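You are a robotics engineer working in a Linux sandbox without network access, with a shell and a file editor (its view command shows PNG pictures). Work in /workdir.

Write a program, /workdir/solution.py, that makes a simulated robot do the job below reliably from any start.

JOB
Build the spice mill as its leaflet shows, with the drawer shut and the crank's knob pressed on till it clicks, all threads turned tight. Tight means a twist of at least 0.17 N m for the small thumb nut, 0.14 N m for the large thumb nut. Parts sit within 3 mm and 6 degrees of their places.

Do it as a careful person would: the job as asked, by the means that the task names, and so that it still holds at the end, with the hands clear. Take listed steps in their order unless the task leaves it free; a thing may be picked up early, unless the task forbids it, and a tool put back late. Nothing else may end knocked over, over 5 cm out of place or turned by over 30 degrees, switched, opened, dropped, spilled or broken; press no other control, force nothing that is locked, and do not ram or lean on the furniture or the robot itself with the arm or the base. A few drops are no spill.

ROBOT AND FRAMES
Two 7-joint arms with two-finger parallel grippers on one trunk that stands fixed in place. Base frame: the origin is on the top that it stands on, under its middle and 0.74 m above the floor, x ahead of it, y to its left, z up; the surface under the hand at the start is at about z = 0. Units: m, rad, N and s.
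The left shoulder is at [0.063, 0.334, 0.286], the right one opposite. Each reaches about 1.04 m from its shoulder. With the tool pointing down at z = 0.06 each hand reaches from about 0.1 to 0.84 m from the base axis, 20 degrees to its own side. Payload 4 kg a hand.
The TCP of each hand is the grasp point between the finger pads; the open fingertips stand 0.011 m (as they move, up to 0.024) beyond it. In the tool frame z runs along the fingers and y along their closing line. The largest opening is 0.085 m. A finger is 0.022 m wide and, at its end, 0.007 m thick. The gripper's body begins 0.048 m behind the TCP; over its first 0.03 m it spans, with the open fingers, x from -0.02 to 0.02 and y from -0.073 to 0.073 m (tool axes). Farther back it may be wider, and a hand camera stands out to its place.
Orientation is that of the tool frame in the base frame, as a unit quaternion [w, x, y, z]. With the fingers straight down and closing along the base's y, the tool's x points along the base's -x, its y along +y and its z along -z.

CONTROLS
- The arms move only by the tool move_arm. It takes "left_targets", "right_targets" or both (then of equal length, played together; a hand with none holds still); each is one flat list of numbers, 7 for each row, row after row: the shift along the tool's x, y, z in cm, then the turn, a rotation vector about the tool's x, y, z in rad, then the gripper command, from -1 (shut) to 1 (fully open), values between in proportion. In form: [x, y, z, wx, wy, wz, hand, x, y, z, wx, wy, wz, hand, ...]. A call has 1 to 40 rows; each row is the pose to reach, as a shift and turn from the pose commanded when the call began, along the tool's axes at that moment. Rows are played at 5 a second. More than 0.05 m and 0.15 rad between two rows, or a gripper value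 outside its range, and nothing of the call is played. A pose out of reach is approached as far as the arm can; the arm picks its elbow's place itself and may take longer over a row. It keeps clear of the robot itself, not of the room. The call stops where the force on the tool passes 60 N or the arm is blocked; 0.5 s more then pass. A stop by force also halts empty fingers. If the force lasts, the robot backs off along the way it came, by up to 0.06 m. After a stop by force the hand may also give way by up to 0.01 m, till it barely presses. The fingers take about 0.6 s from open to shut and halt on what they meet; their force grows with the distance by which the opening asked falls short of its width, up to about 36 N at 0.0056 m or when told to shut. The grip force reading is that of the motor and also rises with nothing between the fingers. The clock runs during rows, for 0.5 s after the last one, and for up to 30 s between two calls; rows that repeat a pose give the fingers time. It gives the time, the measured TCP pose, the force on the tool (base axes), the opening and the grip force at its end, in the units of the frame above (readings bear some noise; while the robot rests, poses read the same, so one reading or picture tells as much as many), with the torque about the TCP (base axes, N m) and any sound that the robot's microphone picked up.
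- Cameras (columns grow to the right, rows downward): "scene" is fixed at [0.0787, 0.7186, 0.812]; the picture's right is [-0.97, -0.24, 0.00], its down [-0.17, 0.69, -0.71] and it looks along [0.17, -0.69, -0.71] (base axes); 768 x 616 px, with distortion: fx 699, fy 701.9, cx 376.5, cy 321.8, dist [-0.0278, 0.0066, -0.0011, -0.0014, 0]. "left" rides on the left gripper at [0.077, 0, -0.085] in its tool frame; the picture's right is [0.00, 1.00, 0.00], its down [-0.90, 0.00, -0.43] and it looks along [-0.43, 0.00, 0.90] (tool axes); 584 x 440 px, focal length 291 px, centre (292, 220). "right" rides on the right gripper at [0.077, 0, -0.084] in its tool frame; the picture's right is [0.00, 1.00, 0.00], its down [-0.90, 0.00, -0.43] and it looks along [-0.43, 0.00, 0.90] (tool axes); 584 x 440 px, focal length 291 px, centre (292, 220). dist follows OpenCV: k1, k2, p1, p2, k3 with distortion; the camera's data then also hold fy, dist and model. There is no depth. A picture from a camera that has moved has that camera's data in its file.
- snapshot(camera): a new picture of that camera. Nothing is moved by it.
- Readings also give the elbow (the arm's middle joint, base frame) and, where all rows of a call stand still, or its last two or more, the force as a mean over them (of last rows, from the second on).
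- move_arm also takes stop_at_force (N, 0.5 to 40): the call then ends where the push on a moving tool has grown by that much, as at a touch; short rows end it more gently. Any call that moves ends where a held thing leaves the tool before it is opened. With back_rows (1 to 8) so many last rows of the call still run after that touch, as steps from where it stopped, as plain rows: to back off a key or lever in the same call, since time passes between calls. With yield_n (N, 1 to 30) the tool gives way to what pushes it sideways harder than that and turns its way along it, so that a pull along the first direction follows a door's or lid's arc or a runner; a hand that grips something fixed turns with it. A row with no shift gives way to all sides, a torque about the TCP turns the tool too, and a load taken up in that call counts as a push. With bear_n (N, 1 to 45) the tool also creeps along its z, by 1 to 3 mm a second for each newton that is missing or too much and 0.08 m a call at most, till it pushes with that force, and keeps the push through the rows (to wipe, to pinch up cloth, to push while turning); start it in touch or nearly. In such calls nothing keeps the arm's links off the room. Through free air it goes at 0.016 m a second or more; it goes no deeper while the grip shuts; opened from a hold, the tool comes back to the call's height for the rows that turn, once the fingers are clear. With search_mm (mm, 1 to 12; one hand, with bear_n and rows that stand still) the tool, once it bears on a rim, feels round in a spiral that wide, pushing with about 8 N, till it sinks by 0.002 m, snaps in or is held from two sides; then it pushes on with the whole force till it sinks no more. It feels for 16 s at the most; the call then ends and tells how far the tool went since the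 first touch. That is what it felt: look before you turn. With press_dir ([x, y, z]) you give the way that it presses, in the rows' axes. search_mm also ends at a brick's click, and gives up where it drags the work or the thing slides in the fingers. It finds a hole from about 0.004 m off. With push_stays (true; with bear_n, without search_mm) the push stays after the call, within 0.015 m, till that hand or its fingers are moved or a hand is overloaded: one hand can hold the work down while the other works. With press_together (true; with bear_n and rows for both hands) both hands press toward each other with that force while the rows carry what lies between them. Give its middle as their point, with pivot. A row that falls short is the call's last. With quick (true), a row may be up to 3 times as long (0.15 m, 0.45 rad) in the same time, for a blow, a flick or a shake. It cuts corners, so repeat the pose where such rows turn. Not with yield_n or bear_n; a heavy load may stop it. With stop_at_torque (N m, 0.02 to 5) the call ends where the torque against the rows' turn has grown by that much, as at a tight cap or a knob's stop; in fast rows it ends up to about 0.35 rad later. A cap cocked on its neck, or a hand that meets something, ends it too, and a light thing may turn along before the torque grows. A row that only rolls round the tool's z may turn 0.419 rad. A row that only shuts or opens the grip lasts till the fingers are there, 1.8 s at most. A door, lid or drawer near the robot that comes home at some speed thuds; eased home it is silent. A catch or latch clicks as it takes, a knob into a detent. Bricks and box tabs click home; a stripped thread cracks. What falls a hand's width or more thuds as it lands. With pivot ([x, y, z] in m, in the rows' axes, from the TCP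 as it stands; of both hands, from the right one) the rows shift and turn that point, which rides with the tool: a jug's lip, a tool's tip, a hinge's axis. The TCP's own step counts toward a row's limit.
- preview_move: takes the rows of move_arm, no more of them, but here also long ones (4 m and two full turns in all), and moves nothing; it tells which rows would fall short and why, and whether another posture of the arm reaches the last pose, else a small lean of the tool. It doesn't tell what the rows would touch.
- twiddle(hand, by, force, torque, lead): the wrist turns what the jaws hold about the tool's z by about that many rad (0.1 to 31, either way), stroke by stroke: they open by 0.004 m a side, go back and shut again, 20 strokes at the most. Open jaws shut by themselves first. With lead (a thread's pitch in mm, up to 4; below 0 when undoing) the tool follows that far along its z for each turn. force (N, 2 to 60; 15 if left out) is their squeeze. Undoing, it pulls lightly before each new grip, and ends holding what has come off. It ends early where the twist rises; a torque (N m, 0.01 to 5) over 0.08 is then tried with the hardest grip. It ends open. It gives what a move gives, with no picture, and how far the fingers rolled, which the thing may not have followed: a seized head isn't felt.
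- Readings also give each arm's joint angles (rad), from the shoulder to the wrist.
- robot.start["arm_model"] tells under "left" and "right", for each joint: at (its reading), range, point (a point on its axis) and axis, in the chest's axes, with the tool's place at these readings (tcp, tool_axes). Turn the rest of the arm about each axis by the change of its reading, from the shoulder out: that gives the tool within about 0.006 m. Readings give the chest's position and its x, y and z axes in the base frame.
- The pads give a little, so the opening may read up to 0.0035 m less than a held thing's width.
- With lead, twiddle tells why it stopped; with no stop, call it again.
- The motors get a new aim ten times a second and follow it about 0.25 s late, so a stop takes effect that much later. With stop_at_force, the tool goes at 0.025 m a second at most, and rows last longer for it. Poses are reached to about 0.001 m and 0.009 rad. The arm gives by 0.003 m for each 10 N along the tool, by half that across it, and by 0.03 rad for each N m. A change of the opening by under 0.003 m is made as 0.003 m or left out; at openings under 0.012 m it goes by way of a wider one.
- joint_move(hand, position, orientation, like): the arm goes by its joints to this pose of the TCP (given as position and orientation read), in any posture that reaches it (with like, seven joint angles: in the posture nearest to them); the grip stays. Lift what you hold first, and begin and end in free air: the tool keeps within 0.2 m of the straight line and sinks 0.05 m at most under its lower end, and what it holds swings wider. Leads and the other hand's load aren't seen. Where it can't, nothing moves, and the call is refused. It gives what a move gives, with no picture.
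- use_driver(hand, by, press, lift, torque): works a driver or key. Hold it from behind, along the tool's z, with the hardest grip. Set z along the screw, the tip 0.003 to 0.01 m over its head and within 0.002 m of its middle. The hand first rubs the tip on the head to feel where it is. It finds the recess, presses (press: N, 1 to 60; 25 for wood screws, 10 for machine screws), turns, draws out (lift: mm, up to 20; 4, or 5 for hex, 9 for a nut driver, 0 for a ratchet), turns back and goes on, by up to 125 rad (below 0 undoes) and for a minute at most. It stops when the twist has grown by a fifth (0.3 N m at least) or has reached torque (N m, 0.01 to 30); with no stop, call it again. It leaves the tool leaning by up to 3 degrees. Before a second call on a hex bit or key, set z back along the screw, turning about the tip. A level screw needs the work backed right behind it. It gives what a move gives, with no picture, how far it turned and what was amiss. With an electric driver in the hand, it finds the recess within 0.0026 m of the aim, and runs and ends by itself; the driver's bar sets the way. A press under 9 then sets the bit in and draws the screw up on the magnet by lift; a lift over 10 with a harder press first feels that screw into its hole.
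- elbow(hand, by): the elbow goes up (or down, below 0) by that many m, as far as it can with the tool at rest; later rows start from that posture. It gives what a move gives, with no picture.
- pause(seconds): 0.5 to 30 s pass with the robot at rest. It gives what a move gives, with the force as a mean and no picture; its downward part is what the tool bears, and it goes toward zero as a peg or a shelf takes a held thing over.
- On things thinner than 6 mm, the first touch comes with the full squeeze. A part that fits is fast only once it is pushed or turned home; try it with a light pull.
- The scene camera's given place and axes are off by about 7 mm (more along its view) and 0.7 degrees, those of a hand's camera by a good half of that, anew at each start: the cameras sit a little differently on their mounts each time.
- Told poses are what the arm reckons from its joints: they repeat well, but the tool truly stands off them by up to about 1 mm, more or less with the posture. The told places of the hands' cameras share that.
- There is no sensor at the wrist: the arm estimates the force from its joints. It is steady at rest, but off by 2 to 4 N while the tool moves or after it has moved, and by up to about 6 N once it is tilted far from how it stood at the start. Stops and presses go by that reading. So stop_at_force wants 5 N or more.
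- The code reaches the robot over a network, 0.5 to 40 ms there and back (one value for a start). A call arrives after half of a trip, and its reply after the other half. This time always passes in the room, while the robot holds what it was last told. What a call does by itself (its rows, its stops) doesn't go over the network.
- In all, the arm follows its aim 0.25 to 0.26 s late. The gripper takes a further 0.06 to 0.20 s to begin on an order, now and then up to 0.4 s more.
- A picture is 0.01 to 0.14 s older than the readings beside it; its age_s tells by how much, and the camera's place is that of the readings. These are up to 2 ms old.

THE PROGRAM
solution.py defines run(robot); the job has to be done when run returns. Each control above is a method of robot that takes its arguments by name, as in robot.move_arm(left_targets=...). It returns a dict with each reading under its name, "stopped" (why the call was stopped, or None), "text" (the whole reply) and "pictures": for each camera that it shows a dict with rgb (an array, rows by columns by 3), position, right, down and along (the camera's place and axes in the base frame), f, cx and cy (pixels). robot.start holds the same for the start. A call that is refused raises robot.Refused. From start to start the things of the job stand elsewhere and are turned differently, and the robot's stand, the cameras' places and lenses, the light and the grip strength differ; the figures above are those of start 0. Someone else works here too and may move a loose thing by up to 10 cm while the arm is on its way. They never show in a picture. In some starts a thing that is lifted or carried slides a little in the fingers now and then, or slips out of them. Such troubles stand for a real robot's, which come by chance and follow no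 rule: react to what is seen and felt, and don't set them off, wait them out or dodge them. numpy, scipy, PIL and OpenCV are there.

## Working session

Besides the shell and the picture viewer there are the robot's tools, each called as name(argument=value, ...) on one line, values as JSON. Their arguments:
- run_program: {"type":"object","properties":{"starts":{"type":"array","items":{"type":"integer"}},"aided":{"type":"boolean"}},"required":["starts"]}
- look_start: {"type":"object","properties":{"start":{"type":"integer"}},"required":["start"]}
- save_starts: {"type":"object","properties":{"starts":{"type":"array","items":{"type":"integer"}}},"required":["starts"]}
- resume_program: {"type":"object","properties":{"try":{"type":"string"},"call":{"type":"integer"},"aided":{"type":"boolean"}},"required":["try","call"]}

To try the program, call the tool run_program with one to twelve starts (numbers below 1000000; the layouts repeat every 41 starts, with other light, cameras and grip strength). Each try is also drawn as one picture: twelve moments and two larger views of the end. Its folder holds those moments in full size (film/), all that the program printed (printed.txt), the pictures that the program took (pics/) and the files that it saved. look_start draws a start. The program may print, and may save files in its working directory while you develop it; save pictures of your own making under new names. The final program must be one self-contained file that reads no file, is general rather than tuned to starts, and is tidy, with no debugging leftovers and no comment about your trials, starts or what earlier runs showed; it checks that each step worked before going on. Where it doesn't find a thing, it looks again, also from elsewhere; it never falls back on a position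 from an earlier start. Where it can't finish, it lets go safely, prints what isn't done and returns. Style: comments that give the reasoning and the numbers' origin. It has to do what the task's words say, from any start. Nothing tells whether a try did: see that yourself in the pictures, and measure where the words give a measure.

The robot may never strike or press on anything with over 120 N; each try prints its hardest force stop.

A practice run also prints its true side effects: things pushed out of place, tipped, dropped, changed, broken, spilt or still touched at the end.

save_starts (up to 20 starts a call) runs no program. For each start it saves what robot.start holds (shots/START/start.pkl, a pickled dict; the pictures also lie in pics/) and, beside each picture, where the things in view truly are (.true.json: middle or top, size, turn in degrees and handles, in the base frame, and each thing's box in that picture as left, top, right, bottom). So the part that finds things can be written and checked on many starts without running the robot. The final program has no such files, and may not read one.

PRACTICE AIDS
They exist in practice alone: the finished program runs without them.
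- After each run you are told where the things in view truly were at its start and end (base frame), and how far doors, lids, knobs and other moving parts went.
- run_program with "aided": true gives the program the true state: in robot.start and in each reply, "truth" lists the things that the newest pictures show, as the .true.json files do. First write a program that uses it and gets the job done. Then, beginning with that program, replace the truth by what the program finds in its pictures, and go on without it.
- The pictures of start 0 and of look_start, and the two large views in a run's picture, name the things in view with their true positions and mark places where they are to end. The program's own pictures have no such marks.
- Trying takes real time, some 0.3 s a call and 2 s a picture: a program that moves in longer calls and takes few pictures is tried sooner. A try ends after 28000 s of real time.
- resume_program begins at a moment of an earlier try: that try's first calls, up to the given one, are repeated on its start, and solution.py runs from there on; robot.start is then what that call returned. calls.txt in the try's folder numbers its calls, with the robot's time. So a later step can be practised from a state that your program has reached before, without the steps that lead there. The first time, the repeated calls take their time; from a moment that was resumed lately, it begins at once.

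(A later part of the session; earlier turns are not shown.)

```bash
cd /workdir; cat src/10_geometry.py src/20_shapes.py
```

```text
import contextlib
import itertools
from functools import cached_property, lru_cache

import cv2
import numpy as np
from scipy.spatial import ConvexHull
from scipy.spatial.transform import Rotation

PI = np.pi
MM = 0.001
UP = np.array([0.0, 0.0, 1.0])


# ---------------------------------------------------------------- geometry

def vec(*values):
    return np.array(values, float)


def norm(v):
    return np.linalg.norm(v, axis=-1)


def wrap(angle, period=2 * PI):
    """The angle, brought into half a period either side of zero."""
    return (angle + period / 2) % period - period / 2


def spread(reach, step):
    """Evenly spaced values from -reach to reach, zero among them."""
    n = int(round(reach / step))
    return np.arange(-n, n + 1) * step


def headings(n):
    return np.arange(n) * 2 * PI / n


def heading(angle):
    return vec(np.cos(angle), np.sin(angle), 0)


def rot(rotation_vector):
    return cv2.Rodrigues(np.array(rotation_vector, float))[0]


def rot_vector(matrix):
    return Rotation.from_matrix(matrix).as_rotvec()


def rot_y(angle):
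    return rot([0, angle, 0])


def rot_z(angle):
    return rot([0, 0, angle])


class Pose:
    """A rigid placement. `a * b` chains two, `a(points)` maps points into the outer frame."""

    def __init__(self, p=(0, 0, 0), R=None):
        self.p = np.array(p, float)
        self.R = np.eye(3) if R is None else R

    def __mul__(self, other):
        return Pose(self(other.p), self.R @ other.R)

    def __call__(self, points):
        return np.asarray(points, float) @ self.R.T + self.p

    def inverse(self):
        return Pose(-self.R.T @ self.p, self.R.T)

    def shifted(self, by):
        return Pose(self.p + by, self.R)

    def raised(self, by):
        return self.shifted(by * UP)

    def at_height(self, z):
        return self.raised(z - self.p[2])

    def turned(self, rotation_vector, about=None):
        """Turned about an axis of the outer frame through `about` (default: its own origin)."""
        about = self.p if about is None else about
        turn = rot(rotation_vector)
        return Pose(about + turn @ (self.p - about), turn @ self.R)

    def nudged(self, six, about=None):
        """Shifted by the first three numbers and turned by the last three, in outer axes."""
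        return self.turned(six[3:6], about).shifted(six[:3])

    def toward(self, other, share):
        turn = rot(share * rot_vector(self.R.T @ other.R))
        return Pose(self.p + share * (other.p - self.p), self.R @ turn)

    def angle_to(self, other):
        return norm(rot_vector(self.R.T @ other.R))

    @property
    def yaw(self):
        """Heading of the frame, read from its y axis: that stays level under a lean."""
        return np.arctan2(-self.R[0, 1], self.R[1, 1])


def tool_pose(p, yaw, lean=0.0, cant=0.0):
    """Fingers down, the camera looking toward `yaw`.

    `lean` tips the tool about its closing line; above zero the camera goes to the upper side.
    `cant` tips the closing line itself, which only an empty hand can afford.
    """
    return Pose(p, rot_z(yaw) @ rot([cant, 0, 0]) @ rot_y(lean) @ np.diag([-1.0, 1.0, -1.0]))


def lean_of(tool):
    return np.arctan2(tool.R[2, 0], -tool.R[2, 2])


def angles_of(tool):
    return vec(tool.yaw, lean_of(tool), np.arcsin(tool.R[2, 1]))


def tilt_of(tool):
    return np.arccos(min(1, -tool.R[2, 2]))


# ---------------------------------------------------------------- shapes
# The helpers below take millimetres and give metres. Sizes were measured on the parts with the
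# hand camera and the jaws; a part's origin is the middle of its underside, on its axis.

def circle(radius, z, x=0, y=0, n=40):
    a = headings(n)
    return np.c_[x + radius * np.cos(a), y + radius * np.sin(a), np.full(n, z)] * MM


def lathe(*profile, x=0, y=0):
    """Corners of a convex turned body, from (radius, height) pairs."""
    return np.vstack([circle(radius, z, x, y) for radius, z in profile])


def box(xs, ys, zs):
    return np.array(list(itertools.product(xs, ys, zs))) * MM


def bevelled_box(xs, ys, zs, bevel=1.3):
    inset = [(a + bevel, b - bevel) for a, b in (xs, ys, zs)]
    return np.vstack([box(xs, inset[1], inset[2]), box(inset[0], ys, inset[2]),
                      box(inset[0], inset[1], zs)])


def plate(stations, height):
    """Corners of a flat plate, from (x, half width) pairs."""
    return np.vstack([box([x], (-half, half), (0, height)) for x, half in stations])


def rectangle(xs, ys, z):
    return box(xs, ys, [z])[[0, 1, 3, 2]]


def square(half, z):
    return rectangle((-half, half), (-half, half), z)


class Solid:
    """A convex body with one finish."""

    def __init__(self, points, finish=''):
        self.points, self.finish = points, finish

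    @cached_property
    def planes(self):
        return np.unique(ConvexHull(self.points).equations.round(6), axis=0)

    def hides(self, eye, points, skin):
        """Which points have this body, grown by `skin`, between them and the eye."""
        normals = self.planes[:, :3]
        outside = normals @ eye + self.planes[:, 3] - skin
        rate = (points - eye) @ normals.T
        crossing = -outside / np.where(np.abs(rate) < 1e-12, 1e-12, rate)
        enters = np.where(rate < 0, crossing, 0).max(1)
        leaves = np.where(rate < 0, 1, crossing).min(1)
        return enters < np.minimum(leaves, 1)


class Shape:
    """Convex bodies, and the rims on them that show as edges although they are no silhouette."""

    def __init__(self, solids, rims=()):
        self.solids, self.rims = solids, list(rims)
        self.points = np.vstack([solid.points for solid in solids])
        self.middle = (self.points.min(0) + self.points.max(0)) / 2
        self.radius = norm(self.points - self.middle).max()
        self.height = self.points[:, 2].max()

    @cached_property
    def filling(self):
        """Its corners, and points some 6 mm apart all through it."""
        ends = zip(self.points.min(0), self.points.max(0))
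        grid = np.array(list(itertools.product(*(np.linspace(a, b, int((b - a) / 0.006) + 2) for a, b in ends))))
        inside = [(grid @ s.planes[:, :3].T + s.planes[:, 3]).max(1) < MM for s in self.solids]
        return np.vstack([self.points, grid[np.any(inside, axis=0)]])


class Hold:
    """A way to take a standing part, in its frame and in millimetres.

    width: between the jaws. floor: how low the fingertips may go. at: where the jaws' middle is.
    sides: the yaws at which the tool may stand (None: any). spare: the jaws' play on each side.
    cost: how much worse it is than the best. rough: it is only good for putting the part aside.
    """

    def __init__(self, width, floor, at=(0, 0, 0), sides=None, spare=6, cost=0.0, rough=False):
        self.width, self.floor, self.at, self.sides = width * MM, floor * MM, vec(*at) * MM, sides
        self.opening, self.cost, self.rough = min(width + 2 * spare, 85) * MM, cost + rough, rough
        self.least = max(0.4 * width, width - (15 if rough else 3.5)) * MM     # the gap with it held


class Kind(Shape):
    """A kind of part.

    turns: in how many yaws it is the same (0: in all). reversible: it has no upside.
    tilts: the angles at which it can rest, the one in which it is laid out first.
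    waist: where along its axis to take it when it lies, and its width there (mm).
    """

    def __init__(self, name, solids, rims, holds, count=1, turns=0, reversible=False,
                 tilts=(0,), waist=None):
        super().__init__(solids, rims)
        self.name, self.holds, self.count, self.turns = name, holds, count, turns
        self.reversible, self.tilts = reversible, tilts
        self.waist = waist and Hold(waist[1], 1.5, (0, 0, waist[0]), rough=bool(turns))

    def resting(self, tilt):
        """Its pose on a level top, with its middle over the origin."""
        R = rot_y(tilt)
        return Pose(-np.r_[(R @ self.middle)[:2], (self.points @ R[2]).min()], R)


def tube(name, finish, radius, bore, height, floor, count=1):
    return Kind(name, [Solid(lathe((radius, 0), (radius, height)), finish)],
                [circle(bore, height), circle(bore, 0)], [Hold(2 * radius, floor)], count,
                reversible=True, tilts=(0, PI / 2), waist=(0.7 * height, 2 * radius))


def thumb_nut(name, radius, boss, bore, count):
    return Kind(name, [Solid(lathe((radius, 4.2), (radius, 14)), 'brass'),
                       Solid(lathe((boss, 0), (boss, 4.2)), 'brass')],
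                [circle(bore, 14), circle(bore, 0)], [Hold(2 * radius, 3.5)], count,
                tilts=(0, PI / 2, PI), waist=(9, 2 * radius))


LOWER_BURR = tube('lower burr', 'steel', 22.5, 4.4, 14, 1.5)
BUSH = tube('copper bush', 'copper', 9, 4.4, 10, 1.5)
PILLAR = tube('pillar', 'steel', 9, 3.4, 36.5, 17, count=2)
RING = tube('burr ring', 'green', 29, 24, 36, 17)
WASHER = tube('washer', 'red', 11, 3.4, 8, 1.5, count=2)
COLLAR = tube('collar', 'steel', 13, 4.4, 8, 1.5)
SMALL_NUT = thumb_nut('small thumb nut', 11.7, 7.5, 3.3, 2)
LARGE_NUT = thumb_nut('large thumb nut', 16.7, 9.5, 4.3, 1)
# Fallen over, the upper burr rests on its disc and its square, 10 degrees past level.
UPPER_BURR = Kind(
    'upper burr',
    [Solid(lathe((22.5, 0), (22.5, 16)), 'steel'), Solid(lathe((10, 16), (10, 85)), 'steel'),
     Solid(box((-7, 7), (-7, 7), (85, 102)), 'steel')],
    [circle(4.4, 102), square(7, 102)],
    [Hold(14, 86.5, sides=headings(4)), Hold(20, 64, rough=True)],
    turns=4, tilts=(0, np.radians(100)), waist=(55, 20))
# The hopper can swing about the jaws' closing line, so that line has to run along its bridge.
HOPPER = Kind(
    'hopper',
    [Solid(lathe((18, 8.3), (40, 39), (40, 45)), 'brass'),
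     Solid(plate([(-90, 9), (-22, 27), (22, 27), (90, 9)], 8.3), 'black')],
    [circle(37, 45), circle(3.5, 8.3, x=78), circle(3.5, 8.3, x=-78)],
    [Hold(80, 28, sides=np.add.outer(headings(2), PI / 2 + spread(0.2, 0.2)).ravel()),
     Hold(80, 28, rough=True)], turns=2)
LID = Kind(
    'lid',
    [Solid(lathe((42, 5.5), (42, 10)), 'wood'), Solid(lathe((17, 10), (17, 22)), 'wood'),
     Solid(lathe((35, 0), (35, 5.5)), 'wood')],
    [circle(10.8, 22)], [Hold(34, 11.5)])
CRANK = Kind(
    'crank',
    [Solid(plate([(-12.8, 7), (-5, 13.5), (3, 13.5), (89.7, 7.9), (94, 3.8)], 7.7), 'black'),
     Solid(lathe((13.5, 7.7), (13.5, 15.6)), 'black'),
     Solid(lathe((3.7, 7.7), (3.7, 26.5), (2.7, 27.5), x=85), 'steel')],
    [square(7.5, 15.6)], [Hold(27, 1.5, sides=headings(2)), Hold(27, 9.2, cost=0.8)], turns=1)
# The drawer's x runs from its knob to its back, so that in the mill it has the mill's yaw. It is
# held across its width, or by its front above the knob, which lets the tool lean sideways.
DRAWER = Kind(
    'drawer',
    [Solid(box((-24, 46), (-27.5, 27.5), (0, 34)), 'wood'),
     Solid(box((-30, -24), (-27.7, 27.7), (0, 38.5)), 'wood'),
     Solid(lathe((8, -46), (8, -37))[:, [2, 0, 1]] + 21 * MM * UP, 'brass')],
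    [rectangle((-24, 42.4), (-23.9, 23.9), 34)],
    [Hold(55.4, 18, (-22, 0, 0), headings(2)),
     Hold(6, 30, (-27, 0, 0), headings(2) + PI / 2, spare=4, cost=0.5),
     Hold(3.6, 23, (44.2, 0, 0), headings(2) + PI / 2, spare=5, rough=True)]
    + [Hold(3.6, 23, (5, y, 0), headings(2), spare=5, rough=True) for y in (-25.7, 25.7)],
    turns=1)
DRAWER_KNOB = Shape(DRAWER.solids[2:])     # all that shows of it when it is shut
KNOB = Kind(
    'knob', [Solid(lathe((8.9, 0), (12.8, 12.6), (12.6, 28.6), (8.7, 34)), 'walnut')],
    [circle(3.8, 0)], [Hold(25.6, 14)], tilts=(PI / 2, 0, PI), waist=(20.5, 25.6))

# Large and distinct parts come first: they are found first and can't be taken for small ones.
KINDS = [HOPPER, DRAWER, LID, RING, CRANK, UPPER_BURR, LOWER_BURR, LARGE_NUT, KNOB, WASHER,
         SMALL_NUT, BUSH, PILLAR, COLLAR]

# The mill's frame lies on the table under the centre rod; its drawer opens toward -x.
STUD_Y, ROD_TOP, STUD_TOP, DECK = 78 * MM, 202.7 * MM, 129.6 * MM, 66 * MM
MILL = Shape(
    [Solid(bevelled_box((-43.8, 43.8), (-93.8, 93.8), (54.3, 66.3)), 'walnut'),
     Solid(bevelled_box((-49.7, 49.7), (-111.7, 111.7), (0, 12.5)), 'walnut'),
     Solid(box((-40, 40), (-90, 90), (12.5, 54.3)), 'walnut'),
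     Solid(lathe((4, 66.3), (4, 201.5), (3, 202.7)))]
    + [Solid(lathe((3, 66.3), (3, 128.5), (2, 129.6), y=y)) for y in (-78, 78)])
# An A3 card that leans back by 30 degrees behind the mill; its frame is under its lower edge.
LEAFLET = Shape([Solid(np.vstack([box((0, 1), (-210, 210), [3]),
                                  box((149, 150), (-210, 210), [261])]), 'paper')])
# The edge of the kitchen counter's top, which runs along the table's right side.
COUNTER_EDGE = Shape([Solid(box((-200, 250), (-1, 0), (130, 170)))])

# The light side faces of the wide open pads, in the tool frame: a mark for the hand camera.
PAD_SIDES = Shape([Solid(box((10.9, 11), ys, (-25.1, 9))) for ys in ((44.3, 49.4), (-49.4, -44.3))])
PAD_HALF = 11 * MM      # half a pad's width


def fingertip(gap):
    """How far the fingertips reach beyond the TCP: they swing on 57 mm links."""
    return 11 * MM + np.sqrt((57.15 * MM) ** 2 - (gap / 2 - 5 * MM) ** 2) - 43.6 * MM


def loft(near, far):
    """Points on a block with two rectangular ends, each (x range, y range, z), 6 mm apart."""
    a, b = (rectangle(*end)[:, None] for end in (near, far))
    rings = a + (b - a) * np.linspace(0, 1, int(norm(b - a).max() / 0.006) + 2)[:, None]
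    share = np.linspace(0, 1, int(norm(a - np.roll(a, 1, 0)).max() / 0.006) + 2)[:, None]
    sides = rings[:, :, None] + (np.roll(rings, 1, 0) - rings)[:, :, None] * share
    ends = sides[0, [0, -1], :, None] * share + sides[2, [0, -1], ::-1, None] * (1 - share)
    return np.vstack([sides.reshape(-1, 3), ends.reshape(-1, 3)])


class Gripper:
    """The hand at one opening, in the tool frame."""

    def __init__(self, gap):
        y, tip = gap / 2 / MM, fingertip(gap) / MM
        pad, wide = (-11, 11), (-19.5, 19.5)
        finger = [loft((pad, (y, y + 7), tip), (pad, (y, y + 7), tip - 38)),
                  loft((pad, (y + 7, y + 12.5), tip - 8), (pad, (y + 7, y + 12.5), tip - 40))]
        links = [loft((wide, (y + 1, y + 13), tip - 38), (wide, (7, 19), -65)),
                 loft(((-16, 16), (y + 10, y + 32), tip - 44), (wide, (30, 64 + y / 4), -62)),
                 loft((wide, (30, 64 + y / 4), -62), (wide, (30, 64 + y / 4), -85))]
        body = [loft(((-15, 15), (-25, 25), -48), ((-15, 15), (-40, 40), -102)),
                loft(((-56, -31), (-16, 16), -83), ((-56, -31), (-16, 16), -125)),    # cable box
                loft(((80, 95), (-15, 15), -83), ((64, 103), (-15, 15), -102)),       # camera
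                loft(((64, 103), (-15, 15), -102), ((38, 78), (-15, 15), -127)),      # its stalk
                loft(((36, 86), (-46, 46), -144), ((36, 86), (-46, 46), -168))]       # vision bar
        body += [circle(radius, -102, n=32) for radius in (23, 31)]
        body += [circle(39, -h, n=32) for h in range(102, 260, 8)]
        body += [circle(55, -h, n=32) for h in range(260, 360, 12)]                   # wrist
        finger, links = ([p * (1, side, 1) for p in pieces for side in (1, -1)]
                         for pieces in (finger, links))
        self.pieces = finger + links
        self.fingers, self.body = np.vstack(finger), np.vstack(links + body)
        self.points = np.vstack([self.fingers, self.body])


@lru_cache(maxsize=None)
def gripper_at(millimetres):
    return Gripper(millimetres * MM)


def gripper(gap):
    return gripper_at(round(gap / MM))
```

```bash
cd /workdir; cat src/30_vision.py
```

```text
# ---------------------------------------------------------------- pictures

class Camera:
    """How the hand camera truly sits: its told place, corrected by `fix` (shift, turn)."""

    TOLD = Pose(vec(78.0, 1.8, -84.6) * MM, rot_y(-0.4445) @ rot_z(PI / 2))

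    def __init__(self):
        self.fix = np.zeros(6)
        self.slack = 15     # px by which the fingers may show off their place; less once calibrated
        self.table = None   # the bare table's tint in this light; colours are judged against it


def tint(rgb):
    """Log ratios red to green and green to blue, which shade hardly changes, and log brightness."""
    level = np.log(rgb + 6)
    return np.dstack([level[..., 0] - level[..., 1], level[..., 1] - level[..., 2], level.mean(2)])


# Hue (degrees), its tolerance and the least saturation of each finish, in the plane of the two
# ratios with the table at zero. Measured on the parts; steel and black have no hue.
HUES = {'red': (12, 12, 0.6), 'walnut': (36, 16, 0.15), 'copper': (42, 13, 0.3),
        'wood': (57, 10, 0.25), 'brass': (78, 17, 0.45), 'green': (140, 40, 0.08)}


def disc(radius):
    return cv2.getStructuringElement(cv2.MORPH_ELLIPSE, (2 * radius + 1,) * 2)


def look_up(image, pixels):
    """Interpolated values of an image at an array of (column, row); zero outside it."""
    shape = pixels.shape[:-1] + image.shape[2:]
    if not pixels.size:
        return np.zeros(shape, image.dtype)
    grid = np.ascontiguousarray(pixels, 'f4').reshape(-1, pixels.shape[-2], 2)
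    return cv2.remap(image, grid, None, cv2.INTER_LINEAR).reshape(shape)


class Outline:
    """Sample points on a shape's visible edges: in its frame, in the picture, and their normals."""

    def __init__(self, points, pixels, normals, finishes, share=1.0):
        self.points, self.pixels, self.normals = points, pixels, normals
        self.finishes, self.share = finishes, share

    def only(self, keep):
        return Outline(self.points[keep], self.pixels[keep], self.normals[keep],
                       self.finishes[keep], keep.mean() if keep.size else 0.0)


class View:
    """One picture of the hand camera."""

    def __init__(self, picture, camera, gap):
        self.camera, self.gap = camera, gap
        self.f, self.centre = picture['f'], vec(picture['cx'], picture['cy']) - 0.5
        u, _, v = np.linalg.svd(np.array([picture[k] for k in ('right', 'down', 'along')]).T)
        self.told = Pose(picture['position'], u @ v)
        self.tool = self.told * Camera.TOLD.inverse()
        self.smooth = cv2.GaussianBlur(picture['rgb'].astype('f4'), (0, 0), 0.7)
        self.refresh()

    def refresh(self):
        """Take over the camera's present correction, and mask what the fingers cover."""
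        self.eye = self.told * Pose().nudged(self.camera.fix)
        self.open = np.ones(self.smooth.shape[:2], np.uint8)
        self.open[:2] = self.open[-2:] = self.open[:, :2] = self.open[:, -2:] = 0
        fingers = [self.tool(piece) for piece in gripper(self.gap).pieces]
        self.open = self.without(fingers, self.camera.slack)

    def without(self, bodies, slack):
        """The open part of the picture, less these convex bodies and `slack` px round them."""
        covered = np.zeros_like(self.open)
        for points in bodies:
            seen = (points - self.eye.p) @ self.eye.R
            front, back = seen[seen[:, 2] > 0.01, None], seen[seen[:, 2] <= 0.01]
            if len(front):      # what lies behind the camera is cut off
                cuts = front + (back - front) * (0.01 - front[..., 2:]) / (back - front)[..., 2:]
                seen = np.vstack([front[:, 0], cuts.reshape(-1, 3)])
                hull = cv2.convexHull(self.pixels(seen).round().astype('i4'))
                cv2.fillConvexPoly(covered, hull, 1)
        return self.open * (1 - cv2.dilate(covered, disc(slack)))

    def pixels(self, seen):
        return seen[..., :2] / np.maximum(seen[..., 2:], 0.01) * self.f + self.centre

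    def project(self, points):
        return self.pixels((points - self.eye.p) @ self.eye.R)

    def faces(self, point, radius):
        """Whether any of a ball can be in the picture."""
        seen = (point - self.eye.p) @ self.eye.R
        return (np.abs(seen[:2]) < seen[2] * self.centre / self.f + 1.4 * radius).all()

    def edges(self, shape, pose, eye=None, most=500):
        """The edges that `shape` would show at `pose` if nothing else were in the way."""
        seen = (eye or self.eye).inverse() * pose
        loops = [solid.points[cv2.convexHull(self.pixels(seen(solid.points)).astype('f4'),
                                             returnPoints=False)[:, 0]]
                 for solid in shape.solids] + shape.rims
        finishes = [solid.finish for solid in shape.solids] + [''] * len(shape.rims)
        finishes = np.repeat(finishes, [len(loop) for loop in loops])
        starts, ends = np.vstack(loops), np.vstack([np.roll(loop, -1, 0) for loop in loops])
        along = self.pixels(seen(ends)) - self.pixels(seen(starts))
        lengths = norm(along) + 1e-9
        total = np.cumsum(lengths)
        marks = np.arange(0, total[-1], max(2.0, total[-1] / most))
        i = np.searchsorted(total, marks)
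        points = ends[i] + (starts[i] - ends[i]) * ((total[i] - marks) / lengths[i])[:, None]
        own = np.ones(len(i), bool)
        for solid in shape.solids:
            own &= ~solid.hides(seen.inverse().p, points, -0.25 * MM)
        outward = along[i][:, ::-1] * (1, -1) / lengths[i, None]
        return Outline(points, self.pixels(seen(points)), outward, finishes[i]).only(own)

    def outline(self, shape, pose, screens=(), eye=None, outer=False):
        """Those edges, less what the fingers or the things in `screens` hide.

        With `outer`, only the silhouette of the whole: it is the one edge that a wide search
        can't mix up with its neighbours.
        """
        eye = eye or self.eye
        edges = self.edges(shape, pose, eye)
        keep = (look_up(self.open, edges.pixels) > 0) | (shape is PAD_SIDES)
        if outer:
            beside = np.c_[(edges.pixels + 2 * edges.normals - self.centre) / self.f, keep * 0 + 1]
            into = pose.inverse() * eye
            for solid in shape.solids:
                keep &= ~solid.hides(into.p, into(beside), 0)
        for other in screens:
            if in_line(eye.p, pose(shape.middle), shape.radius, other):
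                into = other.pose.inverse()
                points = (into * pose)(edges.points)
                for solid in other.shape.solids:
                    keep[keep] = ~solid.hides(into(eye.p), points[keep], 0.8 * MM)
        return edges.only(keep)

    @cached_property
    def grain(self):
        """Edge directions as a doubled-angle field: length 1 on a clear edge, 0 on a plain face."""
        level = np.log(self.smooth + 30)
        dx, dy = (cv2.Sobel(level, -1, *order) / 8 for order in ((1, 0), (0, 1)))
        power = (dx * dx + dy * dy).sum(2)
        faint = max(6 * np.median(power), 0.03 ** 2)
        field = np.dstack([(dx * dx - dy * dy).sum(2), 2 * (dx * dy).sum(2)])
        return field / (power + faint)[..., None].astype('f4')

    @cached_property
    def soft_grain(self):
        return cv2.GaussianBlur(self.grain, (0, 0), 1.5)

    @cached_property
    def colours(self):
        """For each finish, where the picture could show it; and where it shows bare table."""
        a, b, level = np.moveaxis(tint(self.smooth) - self.camera.table, -1, 0)
        hue, saturation = np.degrees(np.arctan2(b, a)), np.hypot(a, b)
        maps = {name: (np.abs(hue - middle) < tolerance) & (saturation > least)
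                for name, (middle, tolerance, least) in HUES.items()}
        maps['steel'] = saturation < 0.2
        maps['black'] = (saturation < 0.2) & (level < -0.2)
        maps['paper'] = (saturation < 0.3) & (level > 0)
        # Bare table is grey and smooth over a large area; a steel face is grey and smooth too, but
        # its edge cuts it off from the rest.
        plain = (saturation < 0.2) & (level > -1.1) & (norm(self.soft_grain) < 0.3)
        plain = cv2.morphologyEx(plain.astype('u1'), cv2.MORPH_OPEN, disc(2))
        _, labels, sizes, _ = cv2.connectedComponentsWithStats(plain, connectivity=4)
        maps['table'] = (plain > 0) & (sizes[labels, cv2.CC_STAT_AREA] > 2500)
        return {name: where.astype('f4') for name, where in maps.items()}

    def agreement(self, outline, pixels, mask, grain):
        """How well an outline, drawn at `pixels` (any number of times), fits edges and colours.

        Gives the fit, from 0 to 1, and the share of the outline that lies in `mask`.
        """
        nx, ny = outline.normals.T
        shown = look_up(mask, pixels).astype('f4')
        field = look_up(grain, pixels)
        aligned = (shown * field[..., 0]) @ (nx * nx - ny * ny) + (shown * field[..., 1]) @ (2 * nx * ny)
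        inside = pixels - (2.5 * outline.normals).astype('f4')
        coloured = sum((shown * look_up(self.colours[finish], inside)) @ (outline.finishes == finish)
                       for finish in set(outline.finishes) - {''})
        edge = aligned / (shown.sum(-1) + 1)
        colour = (coloured + 1) / (shown @ (outline.finishes != '') + 2)
        return np.maximum(edge, 0) * np.minimum(0.3 + colour, 1), shown.mean(-1)

    def edge_offsets(self, outline, reach):
        """Along each normal, how far off the best edge within `reach` px is, and how strong."""
        steps = spread(reach + 1, 0.5)
        across = outline.pixels[:, None] + outline.normals[:, None] * steps[:, None]
        profile = look_up(self.smooth, across)
        slope, steps = norm(profile[:, 2:] - profile[:, :-2]), steps[2:-2]
        before, here, after = slope[:, :-2], slope[:, 1:-1], slope[:, 2:]
        merit = here * (here >= before) * (here >= after) * np.exp(-0.5 * (steps / reach) ** 2)
        best = np.arange(len(merit)), merit.argmax(1)
        a, b, c = before[best], here[best], after[best]
        between = np.clip(0.25 * (a - c) / np.minimum(a - 2 * b + c, -1e-6), -0.5, 0.5)
        return steps[best[1]] + between, merit[best]


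def in_line(eye, middle, radius, other):
    """Whether `other` can overlap a ball, as seen from the eye."""
    a, b = middle - eye, other.middle - eye
    return norm(a / norm(a) - b / norm(b)) < 1.1 * (radius / norm(a) + other.shape.radius / norm(b))


class Thing:
    """A shape somewhere in the base frame."""

    def __init__(self, shape, pose):
        self.shape, self.pose = shape, pose

    @property
    def middle(self):
        return self.pose(self.shape.middle)

    @property
    def bodies(self):
        return [self.pose(solid.points) for solid in self.shape.solids]


def adjust(sights, doubt, reaches):
    """Move models onto the edges in pictures (Gauss-Newton, with outliers weighted down).

    A sight is (view, shape, screens, used, place); place(x) gives the camera's pose and the
    shape's, and depends on the numbers x[used]. `doubt` is how far each number may be from zero.
    `reaches` are the search widths, in px, of the rounds.
    """
    x = np.zeros(len(doubt))
    for reach in reaches:
        stiffness, pull = np.diag(1 / doubt ** 2), -x / doubt ** 2
        for view, shape, screens, used, place in sights:
            eye, pose = place(x)
            outline = view.outline(shape, pose, screens, eye, outer=reach > 3 or shape is MILL)
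            if len(outline.points) < 8:
                continue
            offsets, strength = view.edge_offsets(outline, reach)
            slopes = []
            for k in used:
                eye, pose = place(x + 1e-5 * (np.arange(len(x)) == k))
                moved = view.pixels((eye.inverse() * pose)(outline.points)) - outline.pixels
                slopes.append((moved * outline.normals).sum(1) / 1e-5)
            # A slope of 12 grey levels a pixel counts as a full edge, good to 0.7 px.
            weight = (np.minimum(strength / 12, 1) / 0.7) ** 2 / (1 + (offsets / (0.3 * reach)) ** 2)
            slopes = np.array(slopes)
            stiffness[np.ix_(used, used)] += (slopes * weight) @ slopes.T
            pull[used] += (slopes * weight) @ offsets
        x = x + np.linalg.solve(stiffness, pull)
    return x



def freedoms(shifts=(), turns=()):
    """Ways in which a fit may move a thing; the length of each is how far it is expected to."""
    return np.array([np.r_[way, 0, 0, 0] for way in shifts] + [np.r_[0, 0, 0, way] for way in turns])


ON_TABLE = freedoms([(5 * MM, 0, 0), (0, 5 * MM, 0)], [(0, 0, 0.15)])


def fit(shape, pose, views, screens, free=ON_TABLE, reaches=(4, 3, 2, 1.5)):
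    """The pose near `pose` at which the shape lies best on the edges in these pictures."""
    middle = pose(shape.middle)

    def placer(view):
        return lambda x: (view.eye, pose.nudged(x @ free, middle))

    sights = [(view, shape, screens, range(len(free)), placer(view))
              for view in views if view.faces(middle, shape.radius)]
    return pose.nudged(adjust(sights, np.ones(len(free)), reaches) @ free, middle)


def match(shape, pose, views, screens):
    """How well the pictures show the shape at `pose` (0 to 1), and how many times over they should."""
    total, shown = 0.0, 0.0
    for view in views:
        if view.faces(pose(shape.middle), shape.radius):
            outline = view.outline(shape, pose, screens)
            if len(outline.points) >= 8:
                quality, _ = view.agreement(outline, outline.pixels, view.open, view.grain)
                total, shown = total + quality * outline.share, shown + outline.share
    return total / (shown + 0.05), shown


def scan(shape, pose, shifts, views, masks):
    """A quick, soft `match` of the shape at many small shifts from `pose`."""
    total, shown = np.zeros(len(shifts)), np.zeros(len(shifts))
    for view, mask in zip(views, masks):
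        if view.faces(pose(shape.middle), shape.radius + norm(shifts).max()):
            edges = view.edges(shape, pose, most=100)
            seen = ((view.eye.inverse() * pose)(edges.points).T.astype('f4')[:, None]
                    + (shifts @ view.eye.R).T.astype('f4')[:, :, None])
            pixels = np.dstack([seen[k] / np.maximum(seen[2], 0.01) * view.f + float(view.centre[k])
                                for k in (0, 1)])
            quality, share = view.agreement(edges, pixels, mask, view.soft_grain)
            total, shown = total + quality * share, shown + share
    return total / (shown + 0.4)


def level_shifts(reach, step):
    return np.array([(x, y, 0) for x in spread(reach, step) for y in spread(reach, step)])


SPOT = 20 * MM      # each of the `spots` stands for the places this far round it


def spots(finish, height, size, zone, views, masks, most):
    """Places in `zone` (x range, y range) that show a patch of this finish, at this height."""
    step = 4 * MM
    cells = np.stack(np.meshgrid(*(np.arange(*ends, step) for ends in zone), [height]), -1)[:, :, 0]
    total, shown = np.zeros(cells.shape[:2]), np.zeros(cells.shape[:2])
    for view, mask in zip(views, masks):
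        pixels = view.project(cells)
        if finish not in HUES:      # the blurred, shaded seam round any known thing is grey too
            mask = cv2.erode(mask, disc(5))
        total += look_up(view.colours[finish] * (1 - view.colours['table']) * mask, pixels)
        shown += look_up(mask, pixels)
    # What stands out from its surroundings counts: a wide area of the same colour is no part.
    near, far = (cv2.GaussianBlur(total / (shown + 0.2), (0, 0), width / step)
                 for width in (0.6 * size, size + 12 * MM))
    evidence, found = near - far, []
    while len(found) < most and evidence.max() > 0.05:
        found.append(cells[np.unravel_index(evidence.argmax(), evidence.shape)])
        evidence[np.abs(cells - found[-1]).max(-1) < SPOT] = 0
    return [spot * (1, 1, 0) for spot in found]


def best_fits(shape, starts, shifts, views, masks, screens, most=5, reaches=(5, 3, 2, 1.5)):
    """Scan round each group of poses, fit the best few closely: (quality, pose), best first."""
    leads = []
    for group in starts:
        scores = np.array([scan(shape, pose, shifts, views, masks) for pose in group])
        for _ in range(min(2, len(group))):     # a part may pass for itself turned end for end
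            i, j = np.unravel_index(scores.argmax(), scores.shape)
            leads.append((scores[i, j], group[i].shifted(shifts[j])))
            scores[[group[i].angle_to(pose) < 1.2 for pose in group]] = -1
    fits = []
    for score, pose in sorted(leads, key=lambda lead: -lead[0]):
        if len(fits) < most and score > 0.04 and not any(
                norm(pose.p - other.p) < 5 * MM and pose.angle_to(other) < 0.3 for _, other in fits):
            pose = fit(shape, pose, views, screens, reaches=reaches)
            quality, shown = match(shape, pose, views, screens)
            fits.append((quality * min(1, shown / 0.6), pose))
    return sorted(fits, key=lambda found: -found[0])
```

```bash
cd /workdir; cat src/40_scene.py src/45_seats.py
```

```text
# ---------------------------------------------------------------- the scene

class Trouble(Exception):
    """Something that keeps the job from going on."""


class Part(Thing):
    """A part of the mill. It is LOOSE on some top, LOST from sight, HELD or MOUNTED."""

    LOOSE, LOST, HELD, MOUNTED = range(4)

    def __init__(self, kind, pose, state=LOOSE):
        super().__init__(kind, pose)
        self.kind, self.state = kind, state
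        self.fell = False       # it may then lie on its side, or on the mill
        self.failed = []        # the tool's poses at grasps that went wrong
        self.not_at = []        # places where a closer look didn't bear it out
        self.missed = False     # it was looked for everywhere, in vain


SEEN = 0.4      # a `match` from here on means that the thing is there; wrong ones stay near 0.3
LAID_OUT = 0.43     # how far to the mill's left its parts lie; beyond is a kit with the same nuts


class Scene:
    """What is known about the table: the mill, the room round it and the parts."""

    def __init__(self):
        self.camera = Camera()
        self.mill = self.leaflet = self.counter = None
        self.parts = [Part(kind, None, Part.LOST) for kind in KINDS for _ in range(kind.count)]
        self.strays = []        # corners of things on the table that aren't the mill's

    def things(self, *but):
        present = [p for p in self.parts if p.state in (Part.LOOSE, Part.MOUNTED)]
        return [t for t in [self.mill, self.leaflet] + present if t and t not in but]

    def loose(self, *but):
        return [p for p in self.parts if p.state == Part.LOOSE and p not in but]

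    def masks(self, views, *but):
        """In each picture, where no known thing is."""
        bodies = [body for thing in self.things(*but) for body in thing.bodies]
        return [view.without(bodies, 1) for view in views]

    def zone(self, left):
        """The table (x range, y range), up to `left` beyond the mill on that side."""
        return (0, self.wall), (self.counter + 0.015, self.mill.pose.p[1] + left)

    @property
    def wall(self):
        """The leaflet's top nearly touches the wall."""
        return self.leaflet.bodies[0][:, 0].max()

    def find_mill(self, view):
        """Look for the mill in one picture, before the camera is calibrated."""
        ahead = view.project(level_shifts(0.2, 0.01) + (0.3, -0.15, 0))
        ahead = ahead[look_up(view.open, ahead) > 0]
        if len(ahead) < 200:
            return False
        self.camera.table = np.median(look_up(tint(view.smooth), ahead), axis=0)
        places = spots('walnut', DECK, 0.05, ((0.15, 0.6), (-0.8, 0.4)), [view], [view.open], most=3)
        starts = [[Pose(place, rot_z(yaw)) for yaw in spread(0.24, 0.04)] for place in places]
        fits = best_fits(MILL, starts, level_shifts(0.045, 0.003), [view], [view.open], [])
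        if fits and fits[0][0] > SEEN:
            self.mill = Thing(MILL, fits[0][1])
        return self.mill is not None

    def calibrate(self, views):
        """Find how the camera truly sits, and the mill's exact place, from pictures all round.

        The mount is off by some 5 mm and half a degree. The pads, being near, give away its
        shift; with that known, the mill seen from opposite sides gives its tilt.
        """
        shifts = np.array(list(itertools.product(spread(8, 1), spread(8, 1), spread(16, 1)))) * MM
        scores = sum(scan(PAD_SIDES, view.tool, shifts @ view.told.R.T, [view],
                          [np.ones_like(view.open)]) for view in views[-4:])
        self.camera.fix[:3] -= shifts[scores.argmax()]
        for view in views:
            view.refresh()
        starts = [[self.mill.pose.turned(yaw * UP) for yaw in spread(0.03, 0.01)]]
        fits = best_fits(MILL, starts, level_shifts(0.02, 0.001), views,
                         [view.open for view in views], [])
        if not fits:
            return False

        def eye(view, x):
            return view.told * Pose().nudged(self.camera.fix + x[:6])

        def mill(x):
            return fits[0][1].nudged([x[6], x[7], 0, 0, 0, x[8]])

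        def pad_sight(view):
            return view, PAD_SIDES, [], np.r_[0:6, 9:12], lambda x: (
                eye(view, x), view.tool * Pose(x[9:12]))

        def mill_sight(view, k):    # with a small shift of its own, for the arm's reckoning
            return view, MILL, [], np.r_[0:9, k:k + 3], lambda x: (
                eye(view, x).shifted(x[k:k + 3]), mill(x))

        sights = [pad_sight(view) for view in views[-4:]]
        sights += [mill_sight(view, 12 + 3 * i) for i, view in enumerate(views)]
        doubt = np.r_[[2 * MM] * 3, [0.007] * 3, 3 * MM, 3 * MM, 0.02, [0.1 * MM] * 3,
                      [0.3 * MM] * 3 * len(views)]
        x = adjust(sights, doubt, (6, 5, 4, 4, 3, 3, 2, 2, 1.5, 1.5))
        self.mill.pose, self.camera.fix, self.camera.slack = mill(x), self.camera.fix + x[:6], 2
        for view in views:
            view.refresh()
        return match(MILL, self.mill.pose, views, [])[0] > SEEN

    def find_room(self, views):
        """Find the leaflet behind the mill and the counter to its right."""
        mill, masks = self.mill.pose, self.masks(views)
        starts = [[mill * Pose((0.18, y, 0), rot_z(yaw)) for yaw in spread(0.24, 0.015)]
                  for y in spread(0.14, 0.14)]
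        leaflets = best_fits(LEAFLET, starts, level_shifts(0.072, 0.004), views, masks, [self.mill])
        starts = [[mill * Pose((0, -0.42, 0), rot_z(yaw)) for yaw in spread(0.24, 0.015)]]
        across = spread(0.2, 0.002)[:, None] * mill.R[:, 1]
        counters = best_fits(COUNTER_EDGE, starts, across, views, masks, [self.mill])
        if not (leaflets and counters and min(leaflets[0][0], counters[0][0]) > 0.25):
            return False
        self.leaflet = Thing(LEAFLET, leaflets[0][1])
        self.counter = counters[0][1](COUNTER_EDGE.points)[:, 1].max()
        return True

    def search(self, part, views, zone, floor=0.0):
        """The best place for a part in these pictures, on a top at `floor`: (quality, pose)."""
        kind, fits = part.kind, []
        others = self.things(part)
        masks = self.masks(views, part, *([self.mill] if floor else []))
        for tilt in kind.tilts if part.fell else kind.tilts[:1]:
            rest = kind.resting(tilt).raised(floor)
            main = rest(kind.solids[0].points)
            size = min(np.ptp(main[:, 0]), np.ptp(main[:, 1])) / 2
            # Yaws are tried so closely that the outline's ends move by 6 mm from one to the next.
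            turns = kind.turns if abs(np.sin(tilt)) < 0.5 else 1
            steps = int(np.ceil(2 * PI * norm(rest(kind.points)[:, :2]).max() / 0.006))
            yaws = headings(steps // turns) / turns if turns else [0]
            offset = main.mean(0) * (1, 1, 0)
            places = spots(kind.solids[0].finish, np.percentile(main[:, 2], 70), size, zone, views,
                           masks, most=50 if len(yaws) > 10 else 120)
            starts = [[Pose(place - rot_z(yaw) @ offset, rot_z(yaw)) * rest for yaw in yaws]
                      for place in places]
            fits += best_fits(kind, starts, level_shifts(SPOT, 0.0025), views, masks, others, most=8)
        return max((found for found in fits if self.could_be(part, found[1])),
                   key=lambda found: found[0], default=(0, None))

    def could_be(self, part, pose):
        """Whether this place is free of other things, those of the other kit included."""
        there = Thing(part.kind, pose)
        kit = [stray for stray in self.strays if stray[:, 1].max() > self.zone(LAID_OUT)[1][1]]
        behind = self.leaflet.pose.inverse()(there.middle)
        return not (behind[0] > -5 * MM and abs(behind[1]) < 0.21
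                    or any(overlap(there, other) for other in self.things(part, self.leaflet))
                    or any(norm(there.middle - place) < 8 * MM for place in part.not_at)
                    or any(norm((there.middle - stray)[:, :2]).min() < 5 * MM for stray in kit))

    def refit(self, part, views):
        """The part's exact pose, if it is within a few millimetres of its last: (quality, pose)."""
        fits = best_fits(part.kind, [[part.pose]], level_shifts(8 * MM, MM), views,
                         [view.open for view in views], self.things(part), reaches=(4, 3, 2, 1.5))
        return fits[0] if fits else (0, None)

    def along_seat(self, part, seat, views, shape=None):
        """The best place for a part on the way to its seat, on the rod or stud: (quality, pose)."""
        kind, way, home = shape or part.kind, seat.way(self), seat.pose(self)
        shifts = -way * np.arange(-2 * MM, seat.catches.max() + 2 * MM, MM)[:, None]
        others = self.things(part)
        masks = [view.open for view in views]
        poses = [home.turned(yaw * UP) for yaw in spread(0.1 * (kind is CRANK), 0.025)]
        scores = np.array([scan(kind, pose, shifts, views, masks) for pose in poses])
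        free = freedoms([3 * MM * way] + [0.5 * MM * axis for axis in np.eye(3)], [0.04 * UP])
        fits = []
        for j in {scores.max(0).argmax(), 2}:      # the likeliest place, and the seat itself
            pose = fit(kind, poses[scores[:, j].argmax()].shifted(shifts[j]), views, others, free, (3, 2, 1.5))
            quality, shown = match(kind, pose, views, others)
            fits.append((quality * min(1, shown / 0.3), pose))
        return max(fits, key=lambda found: found[0])

    def locate(self, part, seat, views, zone):
        """Look for a part in these pictures; says whether it was found."""
        found = [self.search(part, views, zone)]
        if part.fell:
            mounted = [p for p in self.parts if p.state == Part.MOUNTED]
            floors = [DECK] + [p.pose(p.kind.solids[i].points)[:, 2].max()
                               for p in mounted for kind, i in ((HOPPER, 1), (LID, 0)) if p.kind is kind]
            x, y, _ = self.mill.pose.p
            found += [self.search(part, views, ((x - 0.045, x + 0.045), (y - 0.095, y + 0.095)), floor)
                      for floor in floors]
            found += [self.along_seat(part, seat, views)] if seat and seat.kind is part.kind else []
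        quality, pose = max(found, key=lambda found: found[0])
        if quality > SEEN:
            part.pose, part.state = pose, Part.LOOSE
        return quality > SEEN

    def review(self, view, *but):
        """Strike off loose parts whose place is in plain sight and empty: they have been moved."""
        for part in self.loose(*but):
            if view.faces(part.middle, 0) and norm(part.middle - view.eye.p) < 0.5:
                outline = view.outline(part.kind, part.pose, self.things(part))
                if outline.share > 0.9 and look_up(view.colours['table'], outline.pixels).mean() > 0.8:
                    part.state = Part.LOST

    def find_strays(self, views):
        """Mark where no picture shows bare table although no known thing is there."""
        step, margin = 4 * MM, 10
        cells = np.stack(np.meshgrid(*(np.arange(*ends, step) for ends in self.zone(0.6)), [0]), -1)[:, :, 0]
        shown, bare = np.zeros((2, *cells.shape[:2]), bool)
        for view, mask in zip(views, self.masks(views)):
            pixels = view.project(cells)
            here = look_up(cv2.erode(mask, disc(margin)), pixels) > 0
            shown, bare = shown | here, bare | (look_up(view.colours['table'], pixels) > 0.5)
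        covered = cv2.morphologyEx((shown & ~bare).astype('u1'), cv2.MORPH_OPEN, disc(2))
        count, labels = cv2.connectedComponents(covered)
        self.strays = [cells[labels == i] + 35 * MM * UP for i in range(1, count)]


def overlap(a, b):
    """Whether two things would take up the same room, by more than 1.5 mm."""
    for one, other in ((a, b), (b, a)):
        probes = np.vstack([body.mean(0) + share * (body - body.mean(0))
                            for body in one.bodies for share in (0, 0.5, 0.9)])
        probes = other.pose.inverse()(probes)
        for solid in other.shape.solids:
            if (probes @ solid.planes[:, :3].T + solid.planes[:, 3]).max(1).min() < -1.5 * MM:
                return True
    return False


# ---------------------------------------------------------------- the leaflet

class Seat:
    """A part's place, in the mill's frame and in millimetres.

    catches: the heights at which the part, on its way down, can land on a tip or a shoulder.
    """

    short = 0.0         # how far short of the seat the part is let go or comes to rest
    slack = 1.5 * MM    # how far short of it a picture may then show it
    snug = 10 * MM      # a part that stops this near to it is a tight fit, and gets a firm push

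    retries = [Pose()]  # the offsets with which a part that stays caught is offered again

    def __init__(self, kind, y, z, catches, x=0, yaw=0.0):
        self.kind, self.local = kind, Pose(vec(x, y, z) * MM, rot_z(yaw))
        self.catches = (vec(*catches) - z) * MM     # as distances from the seat

    def pose(self, scene):
        return scene.mill.pose * self.local

    def way(self, scene):
        """The direction in which the part goes on."""
        return -UP

    def goals(self, scene):
        """The poses to which the hand may bring the part down."""
        return [self.pose(scene).turned(yaw * UP) for yaw in headings(self.kind.turns or 24)]

    def stages(self, goal):
        """The poses of the part at which the hand needs room."""
        return [goal]

    def allows(self, grasp, tool):
        return not grasp.hold.rough

    def hover(self):
        """How far over its goal the part waits, clear of the rod or stud."""
        tip = ROD_TOP - self.local.p[2] if abs(self.local.p[1]) < MM else self.catches.max()
        return tip + 0.012

    def spiral(self, distance):
        """How widely (mm) the hand may feel round with a part that is caught this far off."""
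        return 4 if distance > self.catches.max() - 3 * MM else 2


class HopperSeat(Seat):
    """The bridge has to take both studs at once; its holes find them from 1.5 mm off."""

    retries = [Pose(radius * MM * heading(angle), rot_z(yaw)) for radius, angle, yaw in (
        (0, 0, 0), (1.2, 0, 0), (1.2, 2.1, 0), (1.2, 4.2, 0), (0, 0, 0.014), (0, 0, -0.014),
        *((2, angle, 0) for angle in headings(6) + 0.5), (0, 0, 0.028), (0, 0, -0.028))]

    def spiral(self, distance):
        """Not near the tips: with one stud in and the other not, a push would wedge the bridge."""
        return 2 * (distance < self.catches.max() - 9 * MM)


class CrankSeat(Seat):
    """The crank's square hole has 0.5 mm and 0.07 rad of play, and no chamfer.

    The burr's square was set straight, but may have been turned since.
    """

    retries = [Pose(MM * heading(2.4 * i), rot_z(yaw)) for i, yaw in enumerate(
        sorted([0, *spread(0.04, 0.04), *spread(PI / 4, 0.07)], key=abs))]

    def spiral(self, distance):
        return 2


class DrawerSeat(Seat):
    """The drawer comes down in front of the mill, is fed in, let go and pushed shut."""

    AHEAD, LIFT = 94 * MM, 3.5 * MM     # the opening is 7.8 mm higher than the drawer
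    short, slack, snug = 38 * MM, 50 * MM, 0
    retries = [Pose(vec(0, y, z) * MM) for y, z in (    # it has 1.5 mm of play to each side
        (-1.3, 0), (1.3, 0), (-2.6, 0), (2.6, 0), (0, 3), (-1.5, 3), (1.5, 3), (0, -2.5))]

    def __init__(self):
        super().__init__(DRAWER, 0, 12.5, (), x=-10)
        self.catches = vec(86, 76) * MM                 # the edge of the mill's foot, and its front

    def way(self, scene):
        return scene.mill.pose.R[:, 0]

    def goals(self, scene):
        return [self.pose(scene) * Pose((-self.AHEAD, 0, self.LIFT))]

    def stages(self, goal):
        return [goal, goal * Pose((self.AHEAD - self.short, 0, 0))]

    def spiral(self, distance):
        return 0


class NutSeat(Seat):
    """A thumb nut comes to rest on the thread's start and is screwed down from there."""

    FIRST_TURN = 4.8    # rad, made in one grip: enough for the thread to take
    slack, snug = 10 * MM, 0

    def __init__(self, kind, y, z, tip, rests_at, pitch, torque):
        super().__init__(kind, y, z, [tip])
        self.short, self.pitch, self.torque = (rests_at - z) * MM, pitch, torque

    def allows(self, grasp, tool):
        """The wrist turns the nut, so it must stand upright and have that turn in hand."""
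        joints = posture(tool)
        return not grasp.hold.rough and abs(lean_of(tool)) < 0.03 and joints is not None and joints[6] > self.FIRST_TURN - 2.9


class KnobSeat(Seat):
    """The knob goes on the crank's pin, wherever the play of its square has left the crank."""

    short, slack, snug = 4 * MM, 8 * MM, 0      # it slides on freely up to its catch

    def __init__(self):
        super().__init__(KNOB, 0, 7.7, [27.5], x=85)

    def pose(self, scene):
        return next(p.pose for p in scene.parts if p.kind is CRANK) * self.local

    def hover(self):
        return self.catches.max() + 0.012


# The leaflet's steps in their order. The rod's thread ends in a small ledge at 190 mm.
SEATS = [
    DrawerSeat(),
    Seat(LOWER_BURR, 0, 66.3, [202.7, 190]),
    Seat(BUSH, 0, 80.3, [202.7, 190]),
    Seat(UPPER_BURR, 0, 81, [202.7, 190, 104.7]),
    Seat(PILLAR, -78, 66.3, [129.6]),
    Seat(PILLAR, 78, 66.3, [129.6]),
    Seat(RING, 0, 66.3, [97, 80.3]),
    HopperSeat(HOPPER, 0, 102.5, [129.6], yaw=PI / 2),
    Seat(WASHER, -78, 110.6, [129.6]),
    Seat(WASHER, 78, 110.6, [129.6]),
    NutSeat(SMALL_NUT, -78, 118.5, tip=129.6, rests_at=124.5, pitch=1.0, torque=0.17),
    NutSeat(SMALL_NUT, 78, 118.5, tip=129.6, rests_at=124.5, pitch=1.0, torque=0.17),
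    Seat(LID, 0, 142, [183, 166, 147.5]),
    CrankSeat(CRANK, 0, 166, [183], yaw=-PI / 2),
    Seat(COLLAR, 0, 183, [202.7, 190]),
    NutSeat(LARGE_NUT, 0, 191.5, tip=202.7, rests_at=199.6, pitch=1.25, torque=0.14),
    KnobSeat()]
```

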